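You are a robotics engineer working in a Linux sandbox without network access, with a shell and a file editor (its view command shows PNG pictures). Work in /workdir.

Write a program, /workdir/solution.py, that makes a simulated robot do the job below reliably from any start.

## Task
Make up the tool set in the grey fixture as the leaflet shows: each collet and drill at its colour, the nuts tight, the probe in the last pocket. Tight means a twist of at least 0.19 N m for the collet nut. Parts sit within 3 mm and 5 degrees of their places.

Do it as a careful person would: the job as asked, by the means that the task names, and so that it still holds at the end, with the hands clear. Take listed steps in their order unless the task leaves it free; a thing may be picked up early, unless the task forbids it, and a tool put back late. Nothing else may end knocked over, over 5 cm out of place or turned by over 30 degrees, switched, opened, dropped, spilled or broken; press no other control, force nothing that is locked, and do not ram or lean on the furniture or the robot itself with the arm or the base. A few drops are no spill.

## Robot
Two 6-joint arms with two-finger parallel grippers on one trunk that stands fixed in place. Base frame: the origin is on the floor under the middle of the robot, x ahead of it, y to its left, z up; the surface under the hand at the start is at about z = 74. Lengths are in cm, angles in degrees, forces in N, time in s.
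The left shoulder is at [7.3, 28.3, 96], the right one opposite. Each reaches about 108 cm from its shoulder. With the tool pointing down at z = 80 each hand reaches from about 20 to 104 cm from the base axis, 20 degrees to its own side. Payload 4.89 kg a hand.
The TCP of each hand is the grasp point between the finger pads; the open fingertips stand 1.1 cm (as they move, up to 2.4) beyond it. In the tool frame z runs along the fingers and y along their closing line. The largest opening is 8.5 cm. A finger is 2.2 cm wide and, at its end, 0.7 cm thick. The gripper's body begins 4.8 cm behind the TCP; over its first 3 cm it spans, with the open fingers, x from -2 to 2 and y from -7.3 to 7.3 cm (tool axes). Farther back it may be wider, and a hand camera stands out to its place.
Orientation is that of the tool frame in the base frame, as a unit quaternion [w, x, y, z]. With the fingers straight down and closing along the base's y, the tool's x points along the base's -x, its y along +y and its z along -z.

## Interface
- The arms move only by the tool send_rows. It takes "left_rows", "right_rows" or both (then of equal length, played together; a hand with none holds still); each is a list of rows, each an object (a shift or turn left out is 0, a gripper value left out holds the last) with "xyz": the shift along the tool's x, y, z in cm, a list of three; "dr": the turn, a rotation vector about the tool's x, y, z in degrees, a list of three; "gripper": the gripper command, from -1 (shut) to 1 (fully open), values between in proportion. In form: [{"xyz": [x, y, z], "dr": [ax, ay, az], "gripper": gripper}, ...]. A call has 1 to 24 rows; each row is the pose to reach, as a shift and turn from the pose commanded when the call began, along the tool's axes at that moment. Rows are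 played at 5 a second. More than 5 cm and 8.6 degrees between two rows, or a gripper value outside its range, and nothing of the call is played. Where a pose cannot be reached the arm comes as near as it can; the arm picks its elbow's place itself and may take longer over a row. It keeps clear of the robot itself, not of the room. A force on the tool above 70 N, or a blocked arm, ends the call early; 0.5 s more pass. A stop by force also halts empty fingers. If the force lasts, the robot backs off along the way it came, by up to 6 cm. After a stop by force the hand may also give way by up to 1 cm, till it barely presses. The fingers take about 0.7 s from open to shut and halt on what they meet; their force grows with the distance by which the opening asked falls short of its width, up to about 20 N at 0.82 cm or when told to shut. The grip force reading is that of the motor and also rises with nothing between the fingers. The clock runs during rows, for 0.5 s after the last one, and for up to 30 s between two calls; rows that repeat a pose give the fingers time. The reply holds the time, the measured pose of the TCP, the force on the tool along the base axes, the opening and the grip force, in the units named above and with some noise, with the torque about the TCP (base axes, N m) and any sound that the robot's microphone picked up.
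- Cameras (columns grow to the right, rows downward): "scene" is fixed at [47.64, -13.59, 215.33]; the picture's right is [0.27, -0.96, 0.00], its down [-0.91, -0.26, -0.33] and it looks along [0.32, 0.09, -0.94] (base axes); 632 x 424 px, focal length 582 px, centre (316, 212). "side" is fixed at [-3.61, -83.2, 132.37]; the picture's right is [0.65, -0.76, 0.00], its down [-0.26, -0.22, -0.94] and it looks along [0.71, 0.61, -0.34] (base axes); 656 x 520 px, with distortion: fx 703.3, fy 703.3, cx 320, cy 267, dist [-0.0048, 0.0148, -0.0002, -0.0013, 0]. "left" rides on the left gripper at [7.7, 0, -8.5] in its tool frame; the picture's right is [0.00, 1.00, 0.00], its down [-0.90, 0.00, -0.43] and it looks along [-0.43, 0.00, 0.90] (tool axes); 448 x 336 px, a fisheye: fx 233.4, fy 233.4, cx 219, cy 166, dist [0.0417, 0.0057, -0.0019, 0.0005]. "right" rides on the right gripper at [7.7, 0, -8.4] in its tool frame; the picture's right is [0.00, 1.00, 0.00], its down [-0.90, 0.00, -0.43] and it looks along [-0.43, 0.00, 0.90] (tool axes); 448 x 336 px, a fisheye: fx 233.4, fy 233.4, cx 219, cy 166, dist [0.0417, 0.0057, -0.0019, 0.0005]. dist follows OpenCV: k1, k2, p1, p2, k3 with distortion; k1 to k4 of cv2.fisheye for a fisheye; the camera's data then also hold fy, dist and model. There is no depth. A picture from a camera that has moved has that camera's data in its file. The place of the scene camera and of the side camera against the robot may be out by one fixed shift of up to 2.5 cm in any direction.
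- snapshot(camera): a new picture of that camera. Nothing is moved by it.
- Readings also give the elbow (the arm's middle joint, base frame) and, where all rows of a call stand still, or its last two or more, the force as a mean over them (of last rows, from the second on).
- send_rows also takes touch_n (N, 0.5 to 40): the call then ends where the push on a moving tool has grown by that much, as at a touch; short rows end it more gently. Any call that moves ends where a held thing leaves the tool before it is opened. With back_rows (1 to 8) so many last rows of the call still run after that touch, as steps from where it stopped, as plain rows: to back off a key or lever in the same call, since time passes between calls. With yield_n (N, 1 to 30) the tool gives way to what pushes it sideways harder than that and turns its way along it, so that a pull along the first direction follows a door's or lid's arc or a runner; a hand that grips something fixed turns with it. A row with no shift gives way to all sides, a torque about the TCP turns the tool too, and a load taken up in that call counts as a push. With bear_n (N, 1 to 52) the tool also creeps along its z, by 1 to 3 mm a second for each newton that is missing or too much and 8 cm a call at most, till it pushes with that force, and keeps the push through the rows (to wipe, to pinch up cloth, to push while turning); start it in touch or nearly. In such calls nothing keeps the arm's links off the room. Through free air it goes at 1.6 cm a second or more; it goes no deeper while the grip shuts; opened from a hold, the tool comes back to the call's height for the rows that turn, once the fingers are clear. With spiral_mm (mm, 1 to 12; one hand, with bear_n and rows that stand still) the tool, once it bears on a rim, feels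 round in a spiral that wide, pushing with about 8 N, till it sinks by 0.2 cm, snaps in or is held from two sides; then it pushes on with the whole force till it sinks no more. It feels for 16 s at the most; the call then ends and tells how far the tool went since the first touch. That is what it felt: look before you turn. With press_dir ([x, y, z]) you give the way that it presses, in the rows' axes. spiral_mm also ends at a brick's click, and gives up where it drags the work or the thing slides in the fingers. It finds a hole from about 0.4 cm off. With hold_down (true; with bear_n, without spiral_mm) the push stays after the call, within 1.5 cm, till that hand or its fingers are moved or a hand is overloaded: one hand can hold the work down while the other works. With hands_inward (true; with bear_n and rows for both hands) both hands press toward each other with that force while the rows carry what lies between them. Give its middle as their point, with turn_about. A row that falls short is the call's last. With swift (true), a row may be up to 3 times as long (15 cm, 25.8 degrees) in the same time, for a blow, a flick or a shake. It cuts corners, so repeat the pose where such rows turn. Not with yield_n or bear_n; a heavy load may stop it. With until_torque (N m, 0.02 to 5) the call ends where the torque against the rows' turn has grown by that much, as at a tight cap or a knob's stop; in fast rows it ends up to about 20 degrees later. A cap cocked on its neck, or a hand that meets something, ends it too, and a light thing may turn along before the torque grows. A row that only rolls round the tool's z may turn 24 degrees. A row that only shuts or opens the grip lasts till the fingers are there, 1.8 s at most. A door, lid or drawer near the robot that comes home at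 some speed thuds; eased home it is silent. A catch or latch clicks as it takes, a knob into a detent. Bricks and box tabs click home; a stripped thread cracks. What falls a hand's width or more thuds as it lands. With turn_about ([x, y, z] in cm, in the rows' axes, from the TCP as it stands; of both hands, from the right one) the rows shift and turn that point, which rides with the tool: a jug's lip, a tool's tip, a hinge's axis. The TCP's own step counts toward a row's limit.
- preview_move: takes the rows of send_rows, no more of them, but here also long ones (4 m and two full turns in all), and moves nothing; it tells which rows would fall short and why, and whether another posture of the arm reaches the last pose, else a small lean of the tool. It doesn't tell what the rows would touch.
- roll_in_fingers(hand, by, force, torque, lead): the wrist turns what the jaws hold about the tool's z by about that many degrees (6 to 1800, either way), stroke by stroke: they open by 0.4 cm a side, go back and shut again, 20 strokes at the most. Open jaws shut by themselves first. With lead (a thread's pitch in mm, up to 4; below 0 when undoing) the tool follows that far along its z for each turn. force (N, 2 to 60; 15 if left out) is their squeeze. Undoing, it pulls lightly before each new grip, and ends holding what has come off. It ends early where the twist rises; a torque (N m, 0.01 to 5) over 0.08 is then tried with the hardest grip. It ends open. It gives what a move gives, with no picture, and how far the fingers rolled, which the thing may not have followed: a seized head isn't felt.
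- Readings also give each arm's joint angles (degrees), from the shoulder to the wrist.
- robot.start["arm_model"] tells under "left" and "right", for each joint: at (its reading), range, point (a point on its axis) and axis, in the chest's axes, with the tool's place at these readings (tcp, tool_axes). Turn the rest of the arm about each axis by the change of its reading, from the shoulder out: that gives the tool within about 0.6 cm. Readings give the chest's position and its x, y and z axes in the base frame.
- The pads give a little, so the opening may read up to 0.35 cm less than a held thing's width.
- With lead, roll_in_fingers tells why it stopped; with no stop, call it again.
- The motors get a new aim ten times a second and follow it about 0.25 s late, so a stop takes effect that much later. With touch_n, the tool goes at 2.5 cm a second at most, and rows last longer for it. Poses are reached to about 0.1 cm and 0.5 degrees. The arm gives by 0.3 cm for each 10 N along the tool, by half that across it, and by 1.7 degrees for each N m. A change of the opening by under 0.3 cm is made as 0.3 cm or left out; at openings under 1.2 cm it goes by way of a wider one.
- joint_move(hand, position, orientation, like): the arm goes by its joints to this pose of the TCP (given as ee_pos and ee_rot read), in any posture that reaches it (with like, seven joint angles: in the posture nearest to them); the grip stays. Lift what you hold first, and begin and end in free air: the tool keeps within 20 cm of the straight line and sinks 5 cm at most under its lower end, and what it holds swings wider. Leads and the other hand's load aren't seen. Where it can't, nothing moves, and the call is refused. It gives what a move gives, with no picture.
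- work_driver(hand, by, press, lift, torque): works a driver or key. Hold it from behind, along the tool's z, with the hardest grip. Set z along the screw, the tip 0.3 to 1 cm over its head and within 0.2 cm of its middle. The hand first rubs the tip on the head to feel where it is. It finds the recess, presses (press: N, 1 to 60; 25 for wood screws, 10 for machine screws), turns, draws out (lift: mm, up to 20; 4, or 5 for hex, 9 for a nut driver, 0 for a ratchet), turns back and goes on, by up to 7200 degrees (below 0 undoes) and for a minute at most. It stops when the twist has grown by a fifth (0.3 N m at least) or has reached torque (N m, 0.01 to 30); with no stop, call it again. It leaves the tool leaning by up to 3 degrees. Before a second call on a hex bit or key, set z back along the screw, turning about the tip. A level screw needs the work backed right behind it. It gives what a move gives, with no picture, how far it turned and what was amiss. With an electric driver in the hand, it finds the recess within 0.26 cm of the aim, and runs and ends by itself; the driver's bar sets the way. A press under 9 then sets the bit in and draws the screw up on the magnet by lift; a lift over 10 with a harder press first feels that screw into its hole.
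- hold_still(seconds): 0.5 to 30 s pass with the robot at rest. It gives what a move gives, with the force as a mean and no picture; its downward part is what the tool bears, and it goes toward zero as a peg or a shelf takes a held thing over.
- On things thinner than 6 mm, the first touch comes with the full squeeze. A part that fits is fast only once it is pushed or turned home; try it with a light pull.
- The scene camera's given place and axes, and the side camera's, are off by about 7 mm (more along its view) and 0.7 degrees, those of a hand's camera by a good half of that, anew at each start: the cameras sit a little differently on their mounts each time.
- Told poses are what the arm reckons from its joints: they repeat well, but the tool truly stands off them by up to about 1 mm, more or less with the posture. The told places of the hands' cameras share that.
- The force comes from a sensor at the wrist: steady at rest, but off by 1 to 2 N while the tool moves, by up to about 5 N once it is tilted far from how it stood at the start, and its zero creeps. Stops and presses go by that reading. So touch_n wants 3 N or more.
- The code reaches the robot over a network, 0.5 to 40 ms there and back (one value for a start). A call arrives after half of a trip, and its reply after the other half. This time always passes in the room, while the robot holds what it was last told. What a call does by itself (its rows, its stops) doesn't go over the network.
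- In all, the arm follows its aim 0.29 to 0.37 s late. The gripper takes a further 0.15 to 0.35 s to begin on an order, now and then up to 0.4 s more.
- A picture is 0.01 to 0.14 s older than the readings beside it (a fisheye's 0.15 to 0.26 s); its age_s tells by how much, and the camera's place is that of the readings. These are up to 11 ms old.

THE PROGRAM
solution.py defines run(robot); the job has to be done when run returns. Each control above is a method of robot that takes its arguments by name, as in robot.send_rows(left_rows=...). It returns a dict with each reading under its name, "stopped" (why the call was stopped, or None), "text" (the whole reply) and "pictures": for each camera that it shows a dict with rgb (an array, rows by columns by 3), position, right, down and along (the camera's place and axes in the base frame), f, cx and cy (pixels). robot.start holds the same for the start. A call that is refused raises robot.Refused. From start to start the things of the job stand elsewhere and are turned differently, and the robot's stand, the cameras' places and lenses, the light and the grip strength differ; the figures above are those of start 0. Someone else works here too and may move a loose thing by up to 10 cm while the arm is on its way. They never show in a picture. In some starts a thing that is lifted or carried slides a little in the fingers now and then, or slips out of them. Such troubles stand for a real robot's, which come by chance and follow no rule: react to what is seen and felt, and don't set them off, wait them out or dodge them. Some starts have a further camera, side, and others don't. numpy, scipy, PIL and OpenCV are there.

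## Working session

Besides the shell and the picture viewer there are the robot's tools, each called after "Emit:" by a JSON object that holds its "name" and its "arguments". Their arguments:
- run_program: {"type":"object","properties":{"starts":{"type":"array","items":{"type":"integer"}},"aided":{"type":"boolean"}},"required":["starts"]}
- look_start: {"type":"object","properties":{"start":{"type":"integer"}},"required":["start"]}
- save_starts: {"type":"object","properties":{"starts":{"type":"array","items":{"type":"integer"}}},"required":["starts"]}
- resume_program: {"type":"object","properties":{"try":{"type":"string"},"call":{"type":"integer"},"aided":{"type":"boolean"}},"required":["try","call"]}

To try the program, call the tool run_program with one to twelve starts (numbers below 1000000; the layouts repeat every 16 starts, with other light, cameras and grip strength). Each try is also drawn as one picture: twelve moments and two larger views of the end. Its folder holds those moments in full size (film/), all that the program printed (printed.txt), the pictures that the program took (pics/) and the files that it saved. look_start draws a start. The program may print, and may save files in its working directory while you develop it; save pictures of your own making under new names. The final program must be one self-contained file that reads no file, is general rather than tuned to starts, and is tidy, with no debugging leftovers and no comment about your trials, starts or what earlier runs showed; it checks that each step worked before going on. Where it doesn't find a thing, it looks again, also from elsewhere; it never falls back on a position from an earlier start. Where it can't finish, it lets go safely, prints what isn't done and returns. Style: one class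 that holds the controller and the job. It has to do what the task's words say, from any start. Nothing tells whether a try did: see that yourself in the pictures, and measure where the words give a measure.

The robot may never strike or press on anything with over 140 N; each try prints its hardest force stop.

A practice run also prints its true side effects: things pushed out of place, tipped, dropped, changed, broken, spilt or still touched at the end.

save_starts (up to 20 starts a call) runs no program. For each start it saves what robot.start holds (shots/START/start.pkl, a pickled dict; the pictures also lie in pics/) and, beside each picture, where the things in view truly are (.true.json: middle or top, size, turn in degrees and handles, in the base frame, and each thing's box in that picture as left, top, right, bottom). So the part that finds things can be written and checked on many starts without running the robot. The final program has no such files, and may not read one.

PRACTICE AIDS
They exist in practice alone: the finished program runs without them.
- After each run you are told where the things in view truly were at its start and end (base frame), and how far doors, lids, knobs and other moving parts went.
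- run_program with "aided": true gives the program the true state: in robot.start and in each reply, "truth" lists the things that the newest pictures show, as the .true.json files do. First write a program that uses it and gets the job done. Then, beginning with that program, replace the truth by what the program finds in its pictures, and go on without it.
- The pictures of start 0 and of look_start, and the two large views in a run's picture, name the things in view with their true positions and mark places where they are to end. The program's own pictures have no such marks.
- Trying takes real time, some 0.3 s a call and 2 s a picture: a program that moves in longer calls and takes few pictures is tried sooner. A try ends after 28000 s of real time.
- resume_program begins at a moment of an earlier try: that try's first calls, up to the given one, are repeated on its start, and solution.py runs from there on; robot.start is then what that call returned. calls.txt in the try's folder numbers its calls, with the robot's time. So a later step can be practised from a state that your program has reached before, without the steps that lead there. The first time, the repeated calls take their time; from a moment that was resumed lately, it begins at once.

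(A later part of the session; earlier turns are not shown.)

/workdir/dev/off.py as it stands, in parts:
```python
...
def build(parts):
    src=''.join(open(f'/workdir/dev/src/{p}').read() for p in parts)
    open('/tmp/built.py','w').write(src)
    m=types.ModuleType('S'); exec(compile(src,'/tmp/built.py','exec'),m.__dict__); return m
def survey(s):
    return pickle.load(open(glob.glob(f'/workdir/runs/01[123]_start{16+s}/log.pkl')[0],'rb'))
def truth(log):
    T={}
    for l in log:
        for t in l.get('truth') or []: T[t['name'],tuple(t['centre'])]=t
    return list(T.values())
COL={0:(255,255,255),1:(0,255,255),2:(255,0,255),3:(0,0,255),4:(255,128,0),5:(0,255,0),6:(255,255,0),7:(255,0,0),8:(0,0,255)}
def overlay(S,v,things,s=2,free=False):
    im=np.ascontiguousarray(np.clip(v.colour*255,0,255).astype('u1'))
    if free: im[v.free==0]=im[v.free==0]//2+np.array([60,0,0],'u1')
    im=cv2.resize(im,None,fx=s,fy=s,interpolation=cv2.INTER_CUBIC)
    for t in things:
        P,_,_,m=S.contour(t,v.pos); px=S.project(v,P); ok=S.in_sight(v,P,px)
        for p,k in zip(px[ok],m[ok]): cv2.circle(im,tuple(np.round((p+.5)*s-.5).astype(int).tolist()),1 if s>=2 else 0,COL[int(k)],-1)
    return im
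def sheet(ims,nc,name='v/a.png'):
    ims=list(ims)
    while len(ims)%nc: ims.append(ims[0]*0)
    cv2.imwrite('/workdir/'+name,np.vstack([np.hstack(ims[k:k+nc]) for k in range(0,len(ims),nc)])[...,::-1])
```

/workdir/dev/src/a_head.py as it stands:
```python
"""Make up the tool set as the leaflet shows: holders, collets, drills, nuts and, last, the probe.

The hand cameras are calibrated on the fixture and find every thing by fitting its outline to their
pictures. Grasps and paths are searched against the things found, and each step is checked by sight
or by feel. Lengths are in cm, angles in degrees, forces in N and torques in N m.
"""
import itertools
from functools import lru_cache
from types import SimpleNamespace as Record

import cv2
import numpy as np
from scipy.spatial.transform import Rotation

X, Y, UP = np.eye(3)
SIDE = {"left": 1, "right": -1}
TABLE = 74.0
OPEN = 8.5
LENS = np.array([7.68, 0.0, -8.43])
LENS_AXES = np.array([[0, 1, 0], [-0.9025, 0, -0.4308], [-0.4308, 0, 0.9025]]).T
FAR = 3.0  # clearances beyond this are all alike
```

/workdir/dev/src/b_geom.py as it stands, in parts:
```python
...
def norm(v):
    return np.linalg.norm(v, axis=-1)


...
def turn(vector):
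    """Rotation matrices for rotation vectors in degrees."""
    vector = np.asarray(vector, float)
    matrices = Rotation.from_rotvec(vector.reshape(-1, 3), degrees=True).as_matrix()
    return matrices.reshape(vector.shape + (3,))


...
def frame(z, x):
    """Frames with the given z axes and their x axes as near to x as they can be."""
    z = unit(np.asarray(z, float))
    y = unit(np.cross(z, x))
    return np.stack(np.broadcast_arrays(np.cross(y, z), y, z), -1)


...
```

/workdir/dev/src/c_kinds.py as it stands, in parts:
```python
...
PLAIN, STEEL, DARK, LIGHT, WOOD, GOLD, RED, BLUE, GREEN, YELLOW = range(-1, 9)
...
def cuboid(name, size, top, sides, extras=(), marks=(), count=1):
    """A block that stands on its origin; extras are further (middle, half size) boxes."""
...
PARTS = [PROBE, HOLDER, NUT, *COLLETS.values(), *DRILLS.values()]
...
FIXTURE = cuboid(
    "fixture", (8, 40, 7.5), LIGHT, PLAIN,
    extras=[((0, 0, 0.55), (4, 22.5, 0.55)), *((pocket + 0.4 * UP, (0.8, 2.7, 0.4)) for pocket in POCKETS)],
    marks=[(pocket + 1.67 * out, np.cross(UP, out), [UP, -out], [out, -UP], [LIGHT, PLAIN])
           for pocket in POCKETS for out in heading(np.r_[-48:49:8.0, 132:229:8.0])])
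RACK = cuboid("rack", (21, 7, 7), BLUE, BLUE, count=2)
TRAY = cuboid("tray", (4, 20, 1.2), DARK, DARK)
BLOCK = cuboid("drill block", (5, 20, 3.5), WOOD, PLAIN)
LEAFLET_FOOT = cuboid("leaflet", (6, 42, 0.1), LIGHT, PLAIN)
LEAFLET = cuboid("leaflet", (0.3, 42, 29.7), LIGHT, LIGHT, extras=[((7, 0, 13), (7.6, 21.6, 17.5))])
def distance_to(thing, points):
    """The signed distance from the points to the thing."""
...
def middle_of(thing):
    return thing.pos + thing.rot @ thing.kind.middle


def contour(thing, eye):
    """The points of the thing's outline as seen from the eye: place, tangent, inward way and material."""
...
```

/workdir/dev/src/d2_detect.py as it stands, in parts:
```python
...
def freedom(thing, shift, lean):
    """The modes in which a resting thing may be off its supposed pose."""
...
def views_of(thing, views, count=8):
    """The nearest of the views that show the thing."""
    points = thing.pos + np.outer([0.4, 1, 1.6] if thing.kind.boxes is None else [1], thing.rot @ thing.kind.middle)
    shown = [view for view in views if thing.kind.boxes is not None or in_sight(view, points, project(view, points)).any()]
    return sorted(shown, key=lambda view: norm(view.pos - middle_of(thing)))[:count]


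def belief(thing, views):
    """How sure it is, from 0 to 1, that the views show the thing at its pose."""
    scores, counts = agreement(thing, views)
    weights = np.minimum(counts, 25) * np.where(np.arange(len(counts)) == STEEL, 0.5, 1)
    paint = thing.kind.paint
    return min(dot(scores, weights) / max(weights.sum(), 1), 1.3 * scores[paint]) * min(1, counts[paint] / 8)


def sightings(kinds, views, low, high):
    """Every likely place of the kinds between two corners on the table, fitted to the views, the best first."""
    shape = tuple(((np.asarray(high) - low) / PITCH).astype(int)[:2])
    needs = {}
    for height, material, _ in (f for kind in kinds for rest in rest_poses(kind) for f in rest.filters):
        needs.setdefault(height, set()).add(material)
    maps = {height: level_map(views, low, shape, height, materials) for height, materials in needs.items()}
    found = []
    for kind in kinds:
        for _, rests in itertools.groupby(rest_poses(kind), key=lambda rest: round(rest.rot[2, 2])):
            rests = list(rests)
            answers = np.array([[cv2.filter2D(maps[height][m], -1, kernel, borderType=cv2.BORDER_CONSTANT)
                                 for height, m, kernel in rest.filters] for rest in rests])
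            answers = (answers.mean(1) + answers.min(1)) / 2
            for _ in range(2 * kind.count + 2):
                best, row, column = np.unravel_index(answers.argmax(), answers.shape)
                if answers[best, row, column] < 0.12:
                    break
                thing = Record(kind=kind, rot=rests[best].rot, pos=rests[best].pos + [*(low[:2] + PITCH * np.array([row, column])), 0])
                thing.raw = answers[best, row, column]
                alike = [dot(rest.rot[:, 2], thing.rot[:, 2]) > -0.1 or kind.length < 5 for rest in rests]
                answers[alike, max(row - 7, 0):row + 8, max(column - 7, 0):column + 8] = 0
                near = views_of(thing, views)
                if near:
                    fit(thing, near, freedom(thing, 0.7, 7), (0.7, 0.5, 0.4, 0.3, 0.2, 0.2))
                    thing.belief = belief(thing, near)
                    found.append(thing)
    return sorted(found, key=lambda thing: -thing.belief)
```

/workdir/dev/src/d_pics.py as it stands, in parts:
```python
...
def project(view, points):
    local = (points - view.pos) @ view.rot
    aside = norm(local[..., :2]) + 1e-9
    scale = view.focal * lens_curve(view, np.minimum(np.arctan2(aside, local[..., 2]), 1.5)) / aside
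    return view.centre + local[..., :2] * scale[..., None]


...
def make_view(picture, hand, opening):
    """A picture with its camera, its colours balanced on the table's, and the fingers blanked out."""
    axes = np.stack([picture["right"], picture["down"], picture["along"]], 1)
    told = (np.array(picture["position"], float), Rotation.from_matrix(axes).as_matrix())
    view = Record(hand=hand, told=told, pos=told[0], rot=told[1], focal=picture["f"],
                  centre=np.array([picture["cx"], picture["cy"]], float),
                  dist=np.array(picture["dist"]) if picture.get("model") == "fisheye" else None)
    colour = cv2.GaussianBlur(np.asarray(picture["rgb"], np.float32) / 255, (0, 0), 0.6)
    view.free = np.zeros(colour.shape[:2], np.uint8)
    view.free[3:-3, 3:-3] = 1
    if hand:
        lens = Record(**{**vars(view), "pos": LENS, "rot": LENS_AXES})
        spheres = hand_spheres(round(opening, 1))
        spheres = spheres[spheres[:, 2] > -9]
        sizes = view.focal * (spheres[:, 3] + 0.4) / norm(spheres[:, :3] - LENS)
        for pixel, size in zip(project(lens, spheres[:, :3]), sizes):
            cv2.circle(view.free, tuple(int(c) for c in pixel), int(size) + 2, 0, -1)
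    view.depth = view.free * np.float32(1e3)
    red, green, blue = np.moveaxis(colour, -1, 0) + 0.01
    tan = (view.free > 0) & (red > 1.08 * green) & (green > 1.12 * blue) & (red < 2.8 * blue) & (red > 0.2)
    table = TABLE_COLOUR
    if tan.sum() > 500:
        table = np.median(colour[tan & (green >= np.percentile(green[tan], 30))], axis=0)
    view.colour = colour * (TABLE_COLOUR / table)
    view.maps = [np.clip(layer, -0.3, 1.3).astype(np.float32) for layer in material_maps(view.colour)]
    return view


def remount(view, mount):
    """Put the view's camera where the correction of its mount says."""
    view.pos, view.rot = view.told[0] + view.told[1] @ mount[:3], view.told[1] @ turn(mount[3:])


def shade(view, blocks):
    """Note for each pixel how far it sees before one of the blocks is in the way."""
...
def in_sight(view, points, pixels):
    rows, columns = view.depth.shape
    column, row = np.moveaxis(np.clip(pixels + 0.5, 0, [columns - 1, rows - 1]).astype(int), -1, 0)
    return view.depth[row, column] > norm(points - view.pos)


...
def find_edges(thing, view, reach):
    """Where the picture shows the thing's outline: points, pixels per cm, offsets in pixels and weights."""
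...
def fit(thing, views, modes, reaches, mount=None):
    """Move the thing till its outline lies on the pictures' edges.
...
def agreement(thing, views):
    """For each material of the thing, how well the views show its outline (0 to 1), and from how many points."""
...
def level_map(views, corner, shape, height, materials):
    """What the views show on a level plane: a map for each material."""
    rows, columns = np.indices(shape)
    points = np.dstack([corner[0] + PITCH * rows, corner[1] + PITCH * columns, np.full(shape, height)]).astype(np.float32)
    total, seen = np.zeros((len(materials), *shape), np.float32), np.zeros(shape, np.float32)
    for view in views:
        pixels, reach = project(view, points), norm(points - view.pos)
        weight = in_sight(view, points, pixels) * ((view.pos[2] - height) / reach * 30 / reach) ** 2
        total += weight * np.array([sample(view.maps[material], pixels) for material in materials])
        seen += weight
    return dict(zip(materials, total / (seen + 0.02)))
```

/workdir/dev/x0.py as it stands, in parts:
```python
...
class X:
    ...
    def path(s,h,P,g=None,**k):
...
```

View /workdir/v/a.png

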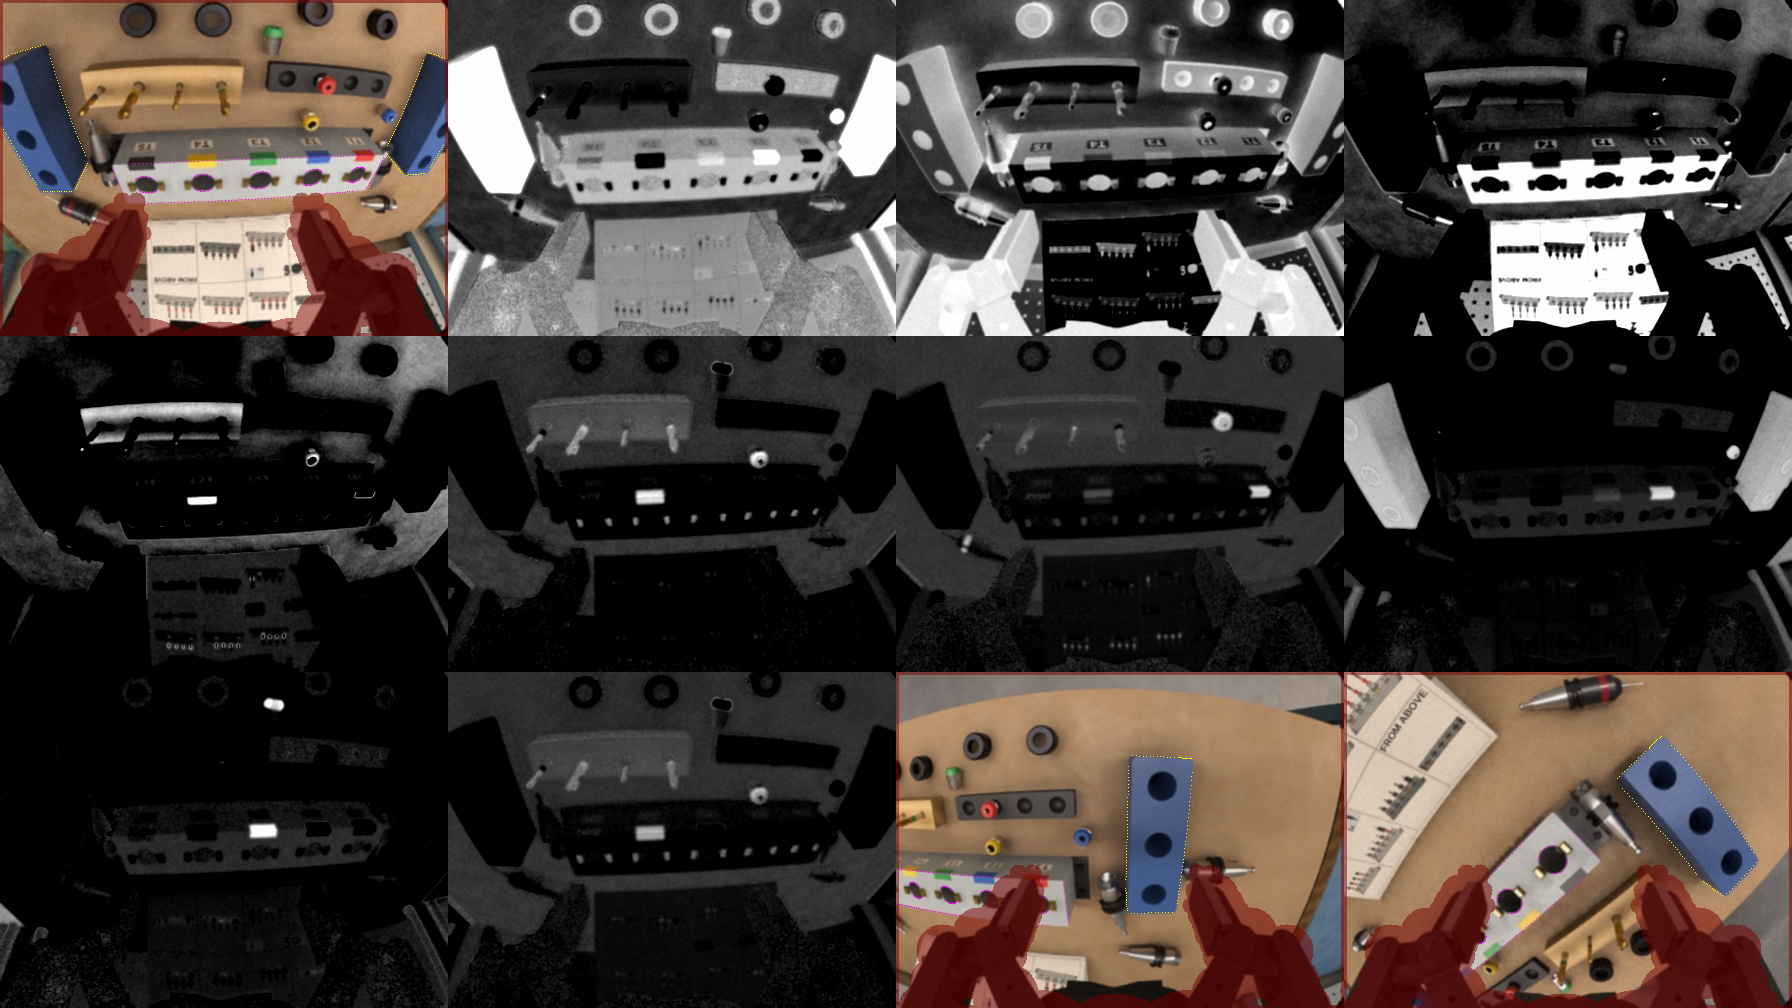

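```bash
cd /workdir; sed -i 's|np.clip(layer, -0.3, 1.3)|np.clip(layer, -1, 1.5)|; s|total += weight \* np.array(\[sample(view.maps\[material\], pixels) for material in materials\])|total += weight * np.clip([sample(view.maps[material], pixels) for material in materials], 0, 1)|' dev/src/d_pics.py
cat > /tmp/u.py <<'E'
import sys; sys.path.insert(0,'dev')
from off import *
from scipy.optimize import minimize
S=build(['a_head.py','b_geom.py','c_kinds.py','d_pics.py','d2_detect.py']); globals().update(vars(S))
C=pickle.load(open('dev/cal2.pkl','rb'))
for s in (0,12):
    D=survey(s)
    V=[make_view(l['pic'],l['cam'],8.5) for l in D['log'] if l['cam'] in SIDE]
    for v in V: remount(v,C[s,v.hand][0])
    fx=Record(kind=FIXTURE,pos=C[s,'left'][1],rot=C[s,'left'][2]); F=fx.pos
    for v in V: shade(v,[fx])
    found=sightings([RACK,TRAY,BLOCK,LEAFLET_FOOT],V,F-[36,66,0],F+[30,66,0])
    for k,sz,m2 in ((RACK,(21,7,7),BLUE),(TRAY,(4,20,1.2),DARK),(BLOCK,(5,20,3.5),PLAIN)):
        t=max([t for t in found if t.kind is k],key=lambda t:t.raw+t.belief); vs=views_of(t,V)
        def f(x):
            u=Record(kind=cuboid('',x,k.paint,m2),pos=t.pos,rot=t.rot); fit(u,vs,freedom(u,.5,3),(.5,.3))
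            e=[find_edges(u,v,.5) for v in vs]; o=np.concatenate([a[2] for a in e]); w=np.concatenate([a[3] for a in e])
            return np.sum(w*np.minimum(abs(o),1.5))/w.sum()
        r=minimize(f,sz,method='Nelder-Mead',options=dict(initial_simplex=np.r_[[sz],sz+np.eye(3)*.3],maxfev=60)); print(k.name,r.x,round(r.fun,2),round(f(sz),2),round(t.belief,2))
    t=max([t for t in found if t.kind is LEAFLET_FOOT],key=lambda t:t.raw)
    for lean in (15,25,35):
        u=Record(kind=LEAFLET,pos=t.pos-3*t.rot[:,0],rot=t.rot@turn([0,lean,0]))
        mid=middle_of(u)-u.pos; w=u.rot[:,1]*8
        modes=[[1,0,0,0,0,0],[0,1,0,0,0,0],[0,0,.2,0,0,0],[*np.cross(np.radians([0,0,2]),mid),0,0,2],[*np.cross(np.radians(w),mid),*w]]
        fit(u,V,modes,(3,2,1.5,1,1,.7,.5,.3)); print('leaf',u.pos-F,np.degrees(np.arccos(u.rot[2,2])),belief(u,V))
sheet([overlay(S,V[i],[u],1) for i in (0,4,5,6,12,13)],3)
E
python3 /tmp/u.py
```

```text
rack [20.86  6.81  7.43] 0.55 0.82 0.7
tray [ 3.99 19.94  1.53] 0.27 0.51 0.96
drill block [ 4.94 19.97  3.36] 0.23 0.39 0.85
leaf [19.06 -0.3   0.16] 28.883874195834714 0.9848294635400946
leaf [19.07 -0.3   0.15] 28.88054606456925 0.9848970220338412
leaf [19.07 -0.3   0.15] 28.89135114441487 0.9848981586197296
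rack [20.51  6.79  7.5 ] 0.51 0.82 0.65
tray [ 4.07 20.04  1.34] 0.47 0.59 0.96
drill block [ 4.94 19.94  3.34] 0.41 0.55 0.86
leaf [ 17.14 -13.52   0.27] 28.42219087083096 0.9945213469811326
leaf [ 17.15 -13.52   0.25] 28.401200337950574 0.9944465352812188
leaf [ 17.14 -13.52   0.25] 28.427239590762095 0.994567658287504
```

View /workdir/v/a.png

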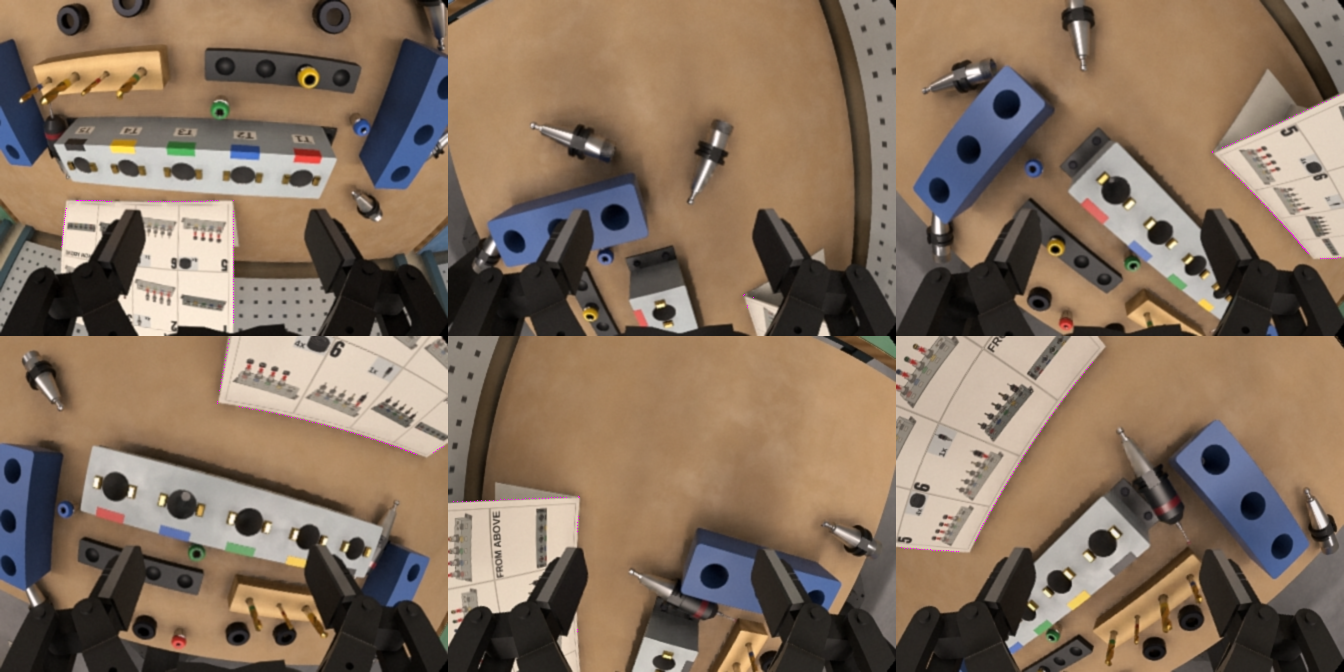

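```bash
cd /workdir; sed -i 's/(21, 7, 7), BLUE/(20.8, 6.9, 7.5), BLUE/; s/(4, 20, 1.2)/(4, 20, 1.4)/; s/(5, 20, 3.5)/(5, 20, 3.4)/' dev/src/c_kinds.py
cat >> dev/src/d2_detect.py <<'E'

def clashes(thing, other):
    """Whether the two cannot both be where they are said to be. Upright parts may stand in a block's holes."""
    if thing.kind.boxes is not None:
        return other.kind.boxes is not None and distance_to(other, thing.pos + 0.5 * UP) < 0
    if other.kind.boxes is not None and thing.rot[2, 2] > 0.97:
        nested = {"collet": [TRAY], "drill": [BLOCK], "holder": [RACK], "probe": [RACK]}
        if any(other.kind is home for home in nested.get(thing.kind.family, [])):
            return False
    core = thing.pos + (0.7 * (thing.kind.spheres[:, :3] - thing.kind.middle) + thing.kind.middle) @ thing.rot.T
    return distance_to(other, core).min() < -0.15


def accept(found, known):
    """Those of the sightings that are sure enough and fit in with the things known."""
    taken = []
    for thing in found:
        others = known + taken
        if (thing.belief > SURE and sum(other.kind is thing.kind for other in others) < thing.kind.count
                and not any(clashes(thing, other) for other in others)):
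            taken.append(thing)
    return taken

E
sed -i 's/^PITCH = 0.25.*/&\nSURE = 0.4  # the belief from which a sighting counts/' dev/src/d_pics.py
sed -i 's/key=lambda thing: -thing.belief)/key=lambda thing: -thing.belief - 0.5 * thing.raw)/' dev/src/d2_detect.py
cat > /tmp/t.py <<'E'
import sys; sys.path.insert(0,'dev')
from off import *
S=build(['a_head.py','b_geom.py','c_kinds.py','d_pics.py','d2_detect.py']); globals().update(vars(S))
C=pickle.load(open('dev/cal2.pkl','rb'))
def short(n): return n.replace('collet holder','holder').replace('setting ','').replace('collet nut','nut').replace('-topped','').replace('-banded','')
for s in eval(sys.argv[1]):
    D=survey(s); t0=time.time()
    V=[make_view(l['pic'],l['cam'],8.5) for l in D['log'] if l['cam'] in SIDE]
    for v in V: remount(v,C[s,v.hand][0])
    fx=Record(kind=FIXTURE,pos=C[s,'left'][1],rot=C[s,'left'][2]); F=fx.pos
    for v in V: shade(v,[fx])
    lo,hi=F-[36,66,0],F+[30,66,0]
    found=sightings([RACK,TRAY,BLOCK],V,lo,hi)
    K=[fx]; K+=accept(found,K)
    t=max(sightings([LEAFLET_FOOT],V,lo,hi),key=lambda t:t.raw); u=Record(kind=LEAFLET,pos=t.pos-3*t.rot[:,0],rot=t.rot@turn([0,28.6,0])); fit(u,V,freedom(u,1,3),(3,2,1.5,1,.5,.3)); u.belief=belief(u,V); K.append(u)
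    for v in V: shade(v,K)
    found=sightings(PARTS,V,lo,hi); P=accept(found,K); T=truth(D['log'])
    o=f"{s} {time.time()-t0:.0f}s "+' '.join(f'{t.belief:.2f}'[1:] for t in K[1:])+' |'
    for t in T:
        c=[p for p in P if p.kind.name==short(t['name'])]; n=''.join(w[0] for w in short(t['name']).split())
        p=min(c,key=lambda p:norm(middle_of(p)-t['centre'])) if c else None
        if p is None or norm(middle_of(p)-t['centre'])>2: o+=f" MISS:{n}{t['centre']}"; continue
        e=norm(middle_of(p)-t['centre']); dt=np.degrees(np.arccos(p.rot[2,2]))-t.get('tilt',0); p.hit=1
        if e>.3 or abs(dt)>4 or p.belief<.55: o+=f" {n}:e{e:.2f},t{dt:.0f},b{p.belief:.2f}"
    o+=' | '+' '.join(f"FALSE:{p.kind.name}{middle_of(p)}b{p.belief:.2f}" for p in P if not hasattr(p,'hit'))
    rest=[p for p in found if not any(p is q for q in P) and not any(clashes(p,q) for q in K+P)]
    print(o,'next',[(p.kind.name,round(float(p.belief),2)) for p in sorted(rest,key=lambda p:-p.belief)[:2]],flush=True)
    pickle.dump([(t.kind.name,t.pos,t.rot) for t in K+P],open(f'dev/world{s}.pkl','wb'))
E
(python3 /tmp/t.py "range(8)" > /tmp/o1 2>&1 &  OMP_NUM_THREADS=1 python3 /tmp/t.py "range(8,16)" >/tmp/o2 2>&1; wait); cat /tmp/o1 /tmp/o2
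```

```text
0 19s .96 .86 .74 .66 .98 | h:e0.44,t2,b0.55 rc:e0.39,t2,b0.57 rd:e0.27,t1,b0.55 h:e0.34,t-2,b0.46 MISS:bd[77.0, -23.3, 79.2] MISS:h[87.5, 41.2, 76.2] MISS:gd[77.7, -8.3, 79.5] MISS:h[88.2, -27.1, 76.2] yc:e0.52,t5,b0.43 yd:e0.15,t1,b0.49 p:e0.40,t-3,b0.60 n:e0.25,t179,b0.80 n:e0.24,t179,b0.81 n:e0.26,t178,b0.78 | FALSE:nut[87.43 39.41 76.1 ]b0.79 next [('nut', 0.76), ('nut', 0.57)]
1 18s .94 .84 .71 .63 .98 | h:e0.48,t-0,b0.55 h:e0.37,t-0,b0.50 MISS:bd[84.6, -17.5, 79.2] MISS:h[96.2, 27.7, 76.1] MISS:gd[83.8, -2.5, 79.5] h:e0.35,t1,b0.49 yc:e0.34,t2,b0.45 yd:e0.04,t0,b0.49 p:e0.48,t-3,b0.61 n:e0.40,t178,b0.84 n:e0.38,t177,b0.83 n:e0.35,t178,b0.84 | FALSE:nut[ 74.61 -16.17  74.85]b0.81 next [('nut', 0.59), ('nut', 0.57)]
2 17s .98 .68 .70 .55 .97 | h:e0.47,t0,b0.53 rc:e0.38,t4,b0.56 rd:e0.22,t2,b0.53 h:e0.33,t-2,b0.47 MISS:bd[77.9, -30.6, 79.2] MISS:h[90.4, 17.1, 76.2] gc:e0.37,t1,b0.76 MISS:gd[80.6, -15.9, 79.5] h:e0.36,t0,b0.51 MISS:yc[84.3, 4.6, 75.7] yd:e0.09,t2,b0.47 p:e0.38,t-4,b0.60 n:e0.36,t178,b0.83 n:e0.36,t179,b0.84 n:e0.30,t175,b0.78 | FALSE:nut[ 70.54 -28.86  74.78]b0.79 next [('nut', 0.57), ('nut', 0.56)]
3 17s .91 .84 .70 .65 .97 | h:e0.27,t3,b0.43 h:e0.36,t2,b0.49 bc:e0.28,t4,b0.80 MISS:bd[82.5, -48.0, 79.2] gc:e0.27,t8,b0.82 MISS:gd[82.5, -33.0, 79.5] MISS:h[76.7, -49.2, 76.2] MISS:yc[77.9, -7.6, 75.7] yd:e0.11,t1,b0.50 MISS:p[83.4, -54.0, 76.6] n:e0.35,t177,b0.80 n:e0.12,t98,b0.78 MISS:n[76.0, -34.0, 75.1] | FALSE:nut[ 69.07 -39.73  74.75]b0.82 FALSE:nut[ 66.8  -31.23  74.72]b0.73 next [('nut', 0.72), ('nut', 0.57)]
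4 16s .94 .84 .76 .60 .98 | h:e0.23,t1,b0.53 rc:e0.30,t1,b0.61 MISS:h[85.0, 39.1, 80.6] bc:e0.23,t6,b0.76 MISS:bd[82.4, -20.7, 79.2] h:e0.42,t1,b0.50 MISS:gd[82.2, -5.7, 79.5] h:e0.28,t1,b0.53 yc:e0.45,t4,b0.47 yd:e0.10,t1,b0.53 p:e0.35,t-3,b0.46 n:e0.37,t178,b0.80 n:e0.41,t178,b0.80 n:e0.41,t179,b0.78 | FALSE:nut[ 75.2  -13.11  74.73]b0.77 next [('nut', 0.56), ('nut', 0.55)]
5 16s .95 .88 .68 .60 .96 | h:e0.27,t0,b0.50 rc:e0.30,t5,b0.57 rd:e0.11,t1,b0.51 MISS:h[84.8, 42.6, 76.2] bc:e0.29,t7,b0.84 MISS:bd[77.8, -19.1, 79.2] h:e0.25,t1,b0.49 MISS:gd[78.2, -4.1, 79.5] h:e0.29,t1,b0.49 MISS:yc[71.7, 22.8, 75.7] yd:e0.23,t1,b0.47 p:e0.37,t-3,b0.60 n:e0.43,t177,b0.78 n:e0.43,t179,b0.83 n:e0.44,t176,b0.84 | FALSE:nut[ 68.34 -13.9   74.78]b0.80 next [('nut', 0.62), ('nut', 0.59)]
6 16s .77 .74 .66 .57 .93 | h:e0.31,t1,b0.47 rc:e0.25,t5,b0.57 rd:e0.11,t1,b0.48 h:e0.32,t3,b0.50 MISS:bd[75.7, -24.0, 79.2] MISS:h[82.4, 38.1, 76.0] gc:e0.32,t5,b0.74 MISS:gd[78.9, -9.3, 79.5] h:e0.27,t-1,b0.51 yd:e0.11,t1,b0.47 p:e0.32,t1,b0.58 n:e0.32,t179,b0.76 n:e0.35,t179,b0.76 n:e0.36,t180,b0.72 | FALSE:nut[ 67.6  -15.5   74.73]b0.81 next [('nut', 0.54), ('nut', 0.54)]
7 16s .90 .79 .67 .65 .96 | MISS:h[91.5, 17.7, 76.2] rc:e0.39,t9,b0.59 rd:e0.20,t1,b0.54 MISS:h[71.3, 18.4, 76.2] MISS:bd[78.5, -28.8, 79.2] h:e0.44,t-0,b0.54 gc:e0.27,t5,b0.77 MISS:gd[78.5, -13.8, 79.5] h:e0.22,t-1,b0.53 yc:e0.37,t4,b0.41 yd:e0.08,t1,b0.49 p:e0.25,t1,b0.43 n:e0.36,t179,b0.73 n:e0.37,t178,b0.78 n:e0.40,t179,b0.76 | FALSE:nut[ 68.19 -26.42  74.76]b0.80 next [('nut', 0.57), ('nut', 0.56)]
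8 19s .96 .82 .71 .53 .94 | MISS:h[77.4, 34.1, 80.5] rc:e0.40,t7,b0.56 rd:e0.10,t0,b0.55 h:e0.33,t-1,b0.50 bc:e0.27,t5,b0.89 MISS:bd[75.9, -25.0, 79.2] h:e0.42,t-1,b0.54 gc:e0.23,t5,b0.82 MISS:gd[78.1, -10.1, 79.5] h:e0.34,t1,b0.55 yc:e0.60,t3,b0.42 yd:e0.04,t0,b0.48 MISS:p[80.6, -33.1, 83.9] n:e0.30,t179,b0.81 n:e0.38,t177,b0.84 n:e0.33,t176,b0.78 | FALSE:nut[ 67.35 -12.64  74.8 ]b0.78 next [('nut', 0.59), ('nut', 0.56)]
9 18s .97 .71 .80 .59 .97 | h:e0.31,t-1,b0.48 rc:e0.36,t6,b0.55 rd:e0.16,t1,b0.54 h:e0.33,t0,b0.51 bc:e0.24,t4,b0.87 MISS:bd[76.4, -25.0, 79.2] h:e0.27,t-1,b0.51 gc:e0.32,t5,b0.76 MISS:gd[75.9, -10.0, 79.5] h:e0.34,t1,b0.57 MISS:yc[76.1, 9.2, 76.2] yd:e0.11,t1,b0.49 p:e0.38,t-4,b0.61 n:e0.43,t179,b0.80 n:e0.45,t179,b0.82 n:e0.46,t178,b0.79 | FALSE:nut[ 70.79 -32.41  74.7 ]b0.83 next [('nut', 0.57), ('nut', 0.56)]
10 17s .90 .75 .78 .69 .93 | MISS:h[62.4, 20.6, 76.2] rc:e0.39,t7,b0.57 MISS:h[89.0, 21.6, 76.2] MISS:bd[77.6, -22.3, 79.2] h:e0.48,t1,b0.55 gc:e0.19,t6,b0.80 MISS:gd[80.8, -7.7, 79.5] h:e0.38,t0,b0.54 yc:e0.53,t3,b0.45 yd:e0.08,t2,b0.54 p:e0.42,t-3,b0.60 n:e0.40,t176,b0.78 n:e0.42,t178,b0.79 n:e0.36,t179,b0.78 | FALSE:nut[ 67.02 -20.32  74.74]b0.79 next [('nut', 0.64), ('nut', 0.61)]
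11 16s .99 .85 .86 .60 .92 | h:e0.32,t0,b0.53 MISS:h[66.9, 31.4, 76.2] MISS:bd[77.2, -26.6, 79.2] h:e0.24,t0,b0.53 gc:e0.31,t2,b0.81 MISS:gd[76.3, -11.6, 79.5] h:e0.39,t1,b0.53 yc:e0.36,t3,b0.51 yd:e0.04,t1,b0.50 p:e0.40,t-4,b0.50 n:e0.23,t179,b0.79 n:e0.27,t179,b0.82 n:e0.33,t177,b0.76 | FALSE:nut[ 68.99 -20.02  74.78]b0.79 next [('nut', 0.69), ('nut', 0.59)]
12 17s .96 .87 .70 .67 .99 | h:e0.35,t-0,b0.54 rc:e0.25,t3,b0.52 h:e0.23,t1,b0.54 bc:e0.22,t6,b0.85 MISS:bd[77.5, -23.0, 79.2] MISS:h[65.1, 27.3, 76.2] gc:e0.30,t4,b0.76 MISS:gd[77.5, -8.0, 79.5] h:e0.28,t-0,b0.45 yc:e0.34,t3,b0.49 yd:e0.08,t1,b0.50 MISS:p[89.9, -27.9, 76.1] n:e0.35,t178,b0.81 n:e0.41,t178,b0.83 n:e0.35,t179,b0.82 | FALSE:nut[ 70.03 -17.98  74.79]b0.81 next [('nut', 0.68), ('nut', 0.58)]
13 16s .93 .85 .74 .63 .96 | MISS:h[67.1, 38.4, 76.2] rc:e0.25,t1,b0.51 rd:e0.04,t1,b0.50 h:e0.36,t2,b0.50 bc:e0.31,t6,b0.77 MISS:bd[75.4, -14.7, 79.2] h:e0.41,t1,b0.55 gc:e0.25,t7,b0.69 MISS:gd[77.1, 0.2, 79.5] h:e0.38,t1,b0.54 yc:e0.41,t2,b0.41 yd:e0.21,t2,b0.42 p:e0.55,t-4,b0.64 n:e0.40,t178,b0.80 n:e0.45,t179,b0.77 n:e0.44,t179,b0.80 | FALSE:nut[ 66.59 -14.93  74.75]b0.80 next [('nut', 0.62), ('nut', 0.55)]
14 16s .98 .82 .64 .73 .98 | h:e0.35,t-1,b0.55 h:e0.33,t-1,b0.56 bc:e0.24,t6,b0.81 MISS:bd[80.9, -37.2, 79.2] h:e0.31,t-1,b0.54 gc:e0.33,t1,b0.80 MISS:gd[79.9, -22.3, 79.5] h:e0.39,t-0,b0.53 yc:e0.49,t7,b0.46 yd:e0.13,t0,b0.51 p:e0.37,t-3,b0.63 n:e0.37,t179,b0.84 n:e0.34,t178,b0.81 n:e0.33,t178,b0.76 | FALSE:nut[ 69.36 -25.82  74.8 ]b0.79 next [('nut', 0.59), ('nut', 0.55)]
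15 16s .97 .90 .83 .77 .98 | MISS:h[68.1, 35.0, 76.2] h:e0.37,t0,b0.54 MISS:bd[83.3, -11.2, 79.2] MISS:h[77.9, 49.4, 80.2] MISS:gd[81.7, 3.7, 79.5] h:e0.13,t2,b0.49 yc:e0.50,t5,b0.46 yd:e0.13,t0,b0.51 p:e0.37,t-3,b0.65 n:e0.42,t179,b0.85 n:e0.41,t178,b0.82 n:e0.34,t179,b0.82 | FALSE:nut[73.42 -7.8  74.76]b0.83 next [('nut', 0.59), ('nut', 0.58)]
```

```bash
cd /workdir; cat >> dev/off.py <<'E'
def short(n): return n.replace('collet holder','holder').replace('setting ','').replace('collet nut','nut').replace('-topped','').replace('-banded','')
def crops(S,t,views,n=8,size=200,edges=True):
    out=[]
    for v in S.views_of(t,views,n):
        c=S.project(v,S.middle_of(t)); r=max(14,v.focal*(t.kind.length/2+1.2)/S.norm(S.middle_of(t)-v.pos)); k=size/2/r
        M=np.array([[k,0,size/2-k*c[0]],[0,k,size/2-k*c[1]]])
        im=cv2.warpAffine(np.clip(v.colour*255,0,255).astype('u1'),M,(size,size),flags=cv2.INTER_CUBIC)
        P,_,_,m=S.contour(t,v.pos); px=S.project(v,P); ok=S.in_sight(v,P,px)
        for p,q in zip(px[ok],m[ok]):
            x,y=np.round(M@[*p,1]).astype(int); 
            if edges and 0<=x<size-1 and 0<=y<size-1: im[y:y+2,x:x+2]=COL[int(q)]
        out.append(im)
    return out+[np.zeros((size,size,3),'u1')]*(n-len(out))
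def load(S,s):
    C=pickle.load(open('/workdir/dev/cal2.pkl','rb')); D=survey(s)
    V=[S.make_view(l['pic'],l['cam'],8.5) for l in D['log'] if l['cam'] in S.SIDE]
    for v in V: S.remount(v,C[s,v.hand][0])
    kinds={k.name:k for k in [S.FIXTURE,S.RACK,S.TRAY,S.BLOCK,S.LEAFLET,*S.PARTS]}
    W=[S.Record(kind=kinds[n],pos=p,rot=R) for n,p,R in pickle.load(open(f'/workdir/dev/world{s}.pkl','rb'))]
    for v in V: S.shade(v,[t for t in W if t.kind.boxes is not None])
    return V,W,truth(D['log']),kinds
E
cat > /tmp/u.py <<'E'
import sys; sys.path.insert(0,'dev')
from off import *
S=build(['a_head.py','b_geom.py','c_kinds.py','d_pics.py','d2_detect.py']); globals().update(vars(S))
V,W,T,kinds=load(S,0); ims=[]
def mk(n,c,ax): 
    k=kinds[n]; R=frame(np.array(ax,float),[.1,0,1] if ax[2]<.5 else X); return Record(kind=k,pos=c-R@k.middle,rot=R)
for t in [mk('holder',[87.5,41.2,76.2],[0,-1,0]),mk('probe',[103.5,-37.5,76.15],[-.537,-.843,-.03]),mk('nut',[68,3.1,75.125],[0,0,1]),mk('yellow collet',[83.4,4.8,75.75],[0,0,1]),mk('green drill',[77.7,-8.3,79.5],[0,0,1])]:
    ims+=crops(S,t,V,7,250); print(t.kind.name,*agreement(t,views_of(t,V)))
    m=middle_of(t); fit(t,views_of(t,V),freedom(t,.7,7),(.4,.3,.2,.2)); print(middle_of(t)-m,belief(t,views_of(t,V)))
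sheet(ims,7)
E
python3 /tmp/u.py
```

```text
holder [0.3  0.51 0.   0.   0.   0.   0.   0.   0.  ] [529. 444.   0.   0.   0.   0.   0.   0.   0.]
[-0.12 -0.16 -0.33] 0.5006653720454262
probe [0.51 0.55 0.   0.   0.   0.41 0.   0.   0.  ] [ 453. 1082.    0.    0.    0.  315.    0.    0.    0.]
[ 0.13  0.18 -0.38] 0.6057139810242472
nut [0.   0.55 0.   0.   0.   0.   0.   0.   0.  ] [  0. 487.   0.   0.   0.   0.   0.   0.   0.]
[-0.1  -0.03  0.13] 0.5469349334979879
yellow collet [-0.    0.    0.    0.    0.    0.    0.    0.    0.63] [162.   0.   0.   0.   0.   0.   0.   0. 341.]
[-0.02 -0.08  0.43] 0.43355142357533016
green drill [0.   0.   0.   0.   0.79 0.   0.   0.04 0.  ] [112.   0.   0.   0. 259.   0.   0. 156.   0.]
[-0.07 -0.06  0.31] 0.10676924794434424
```

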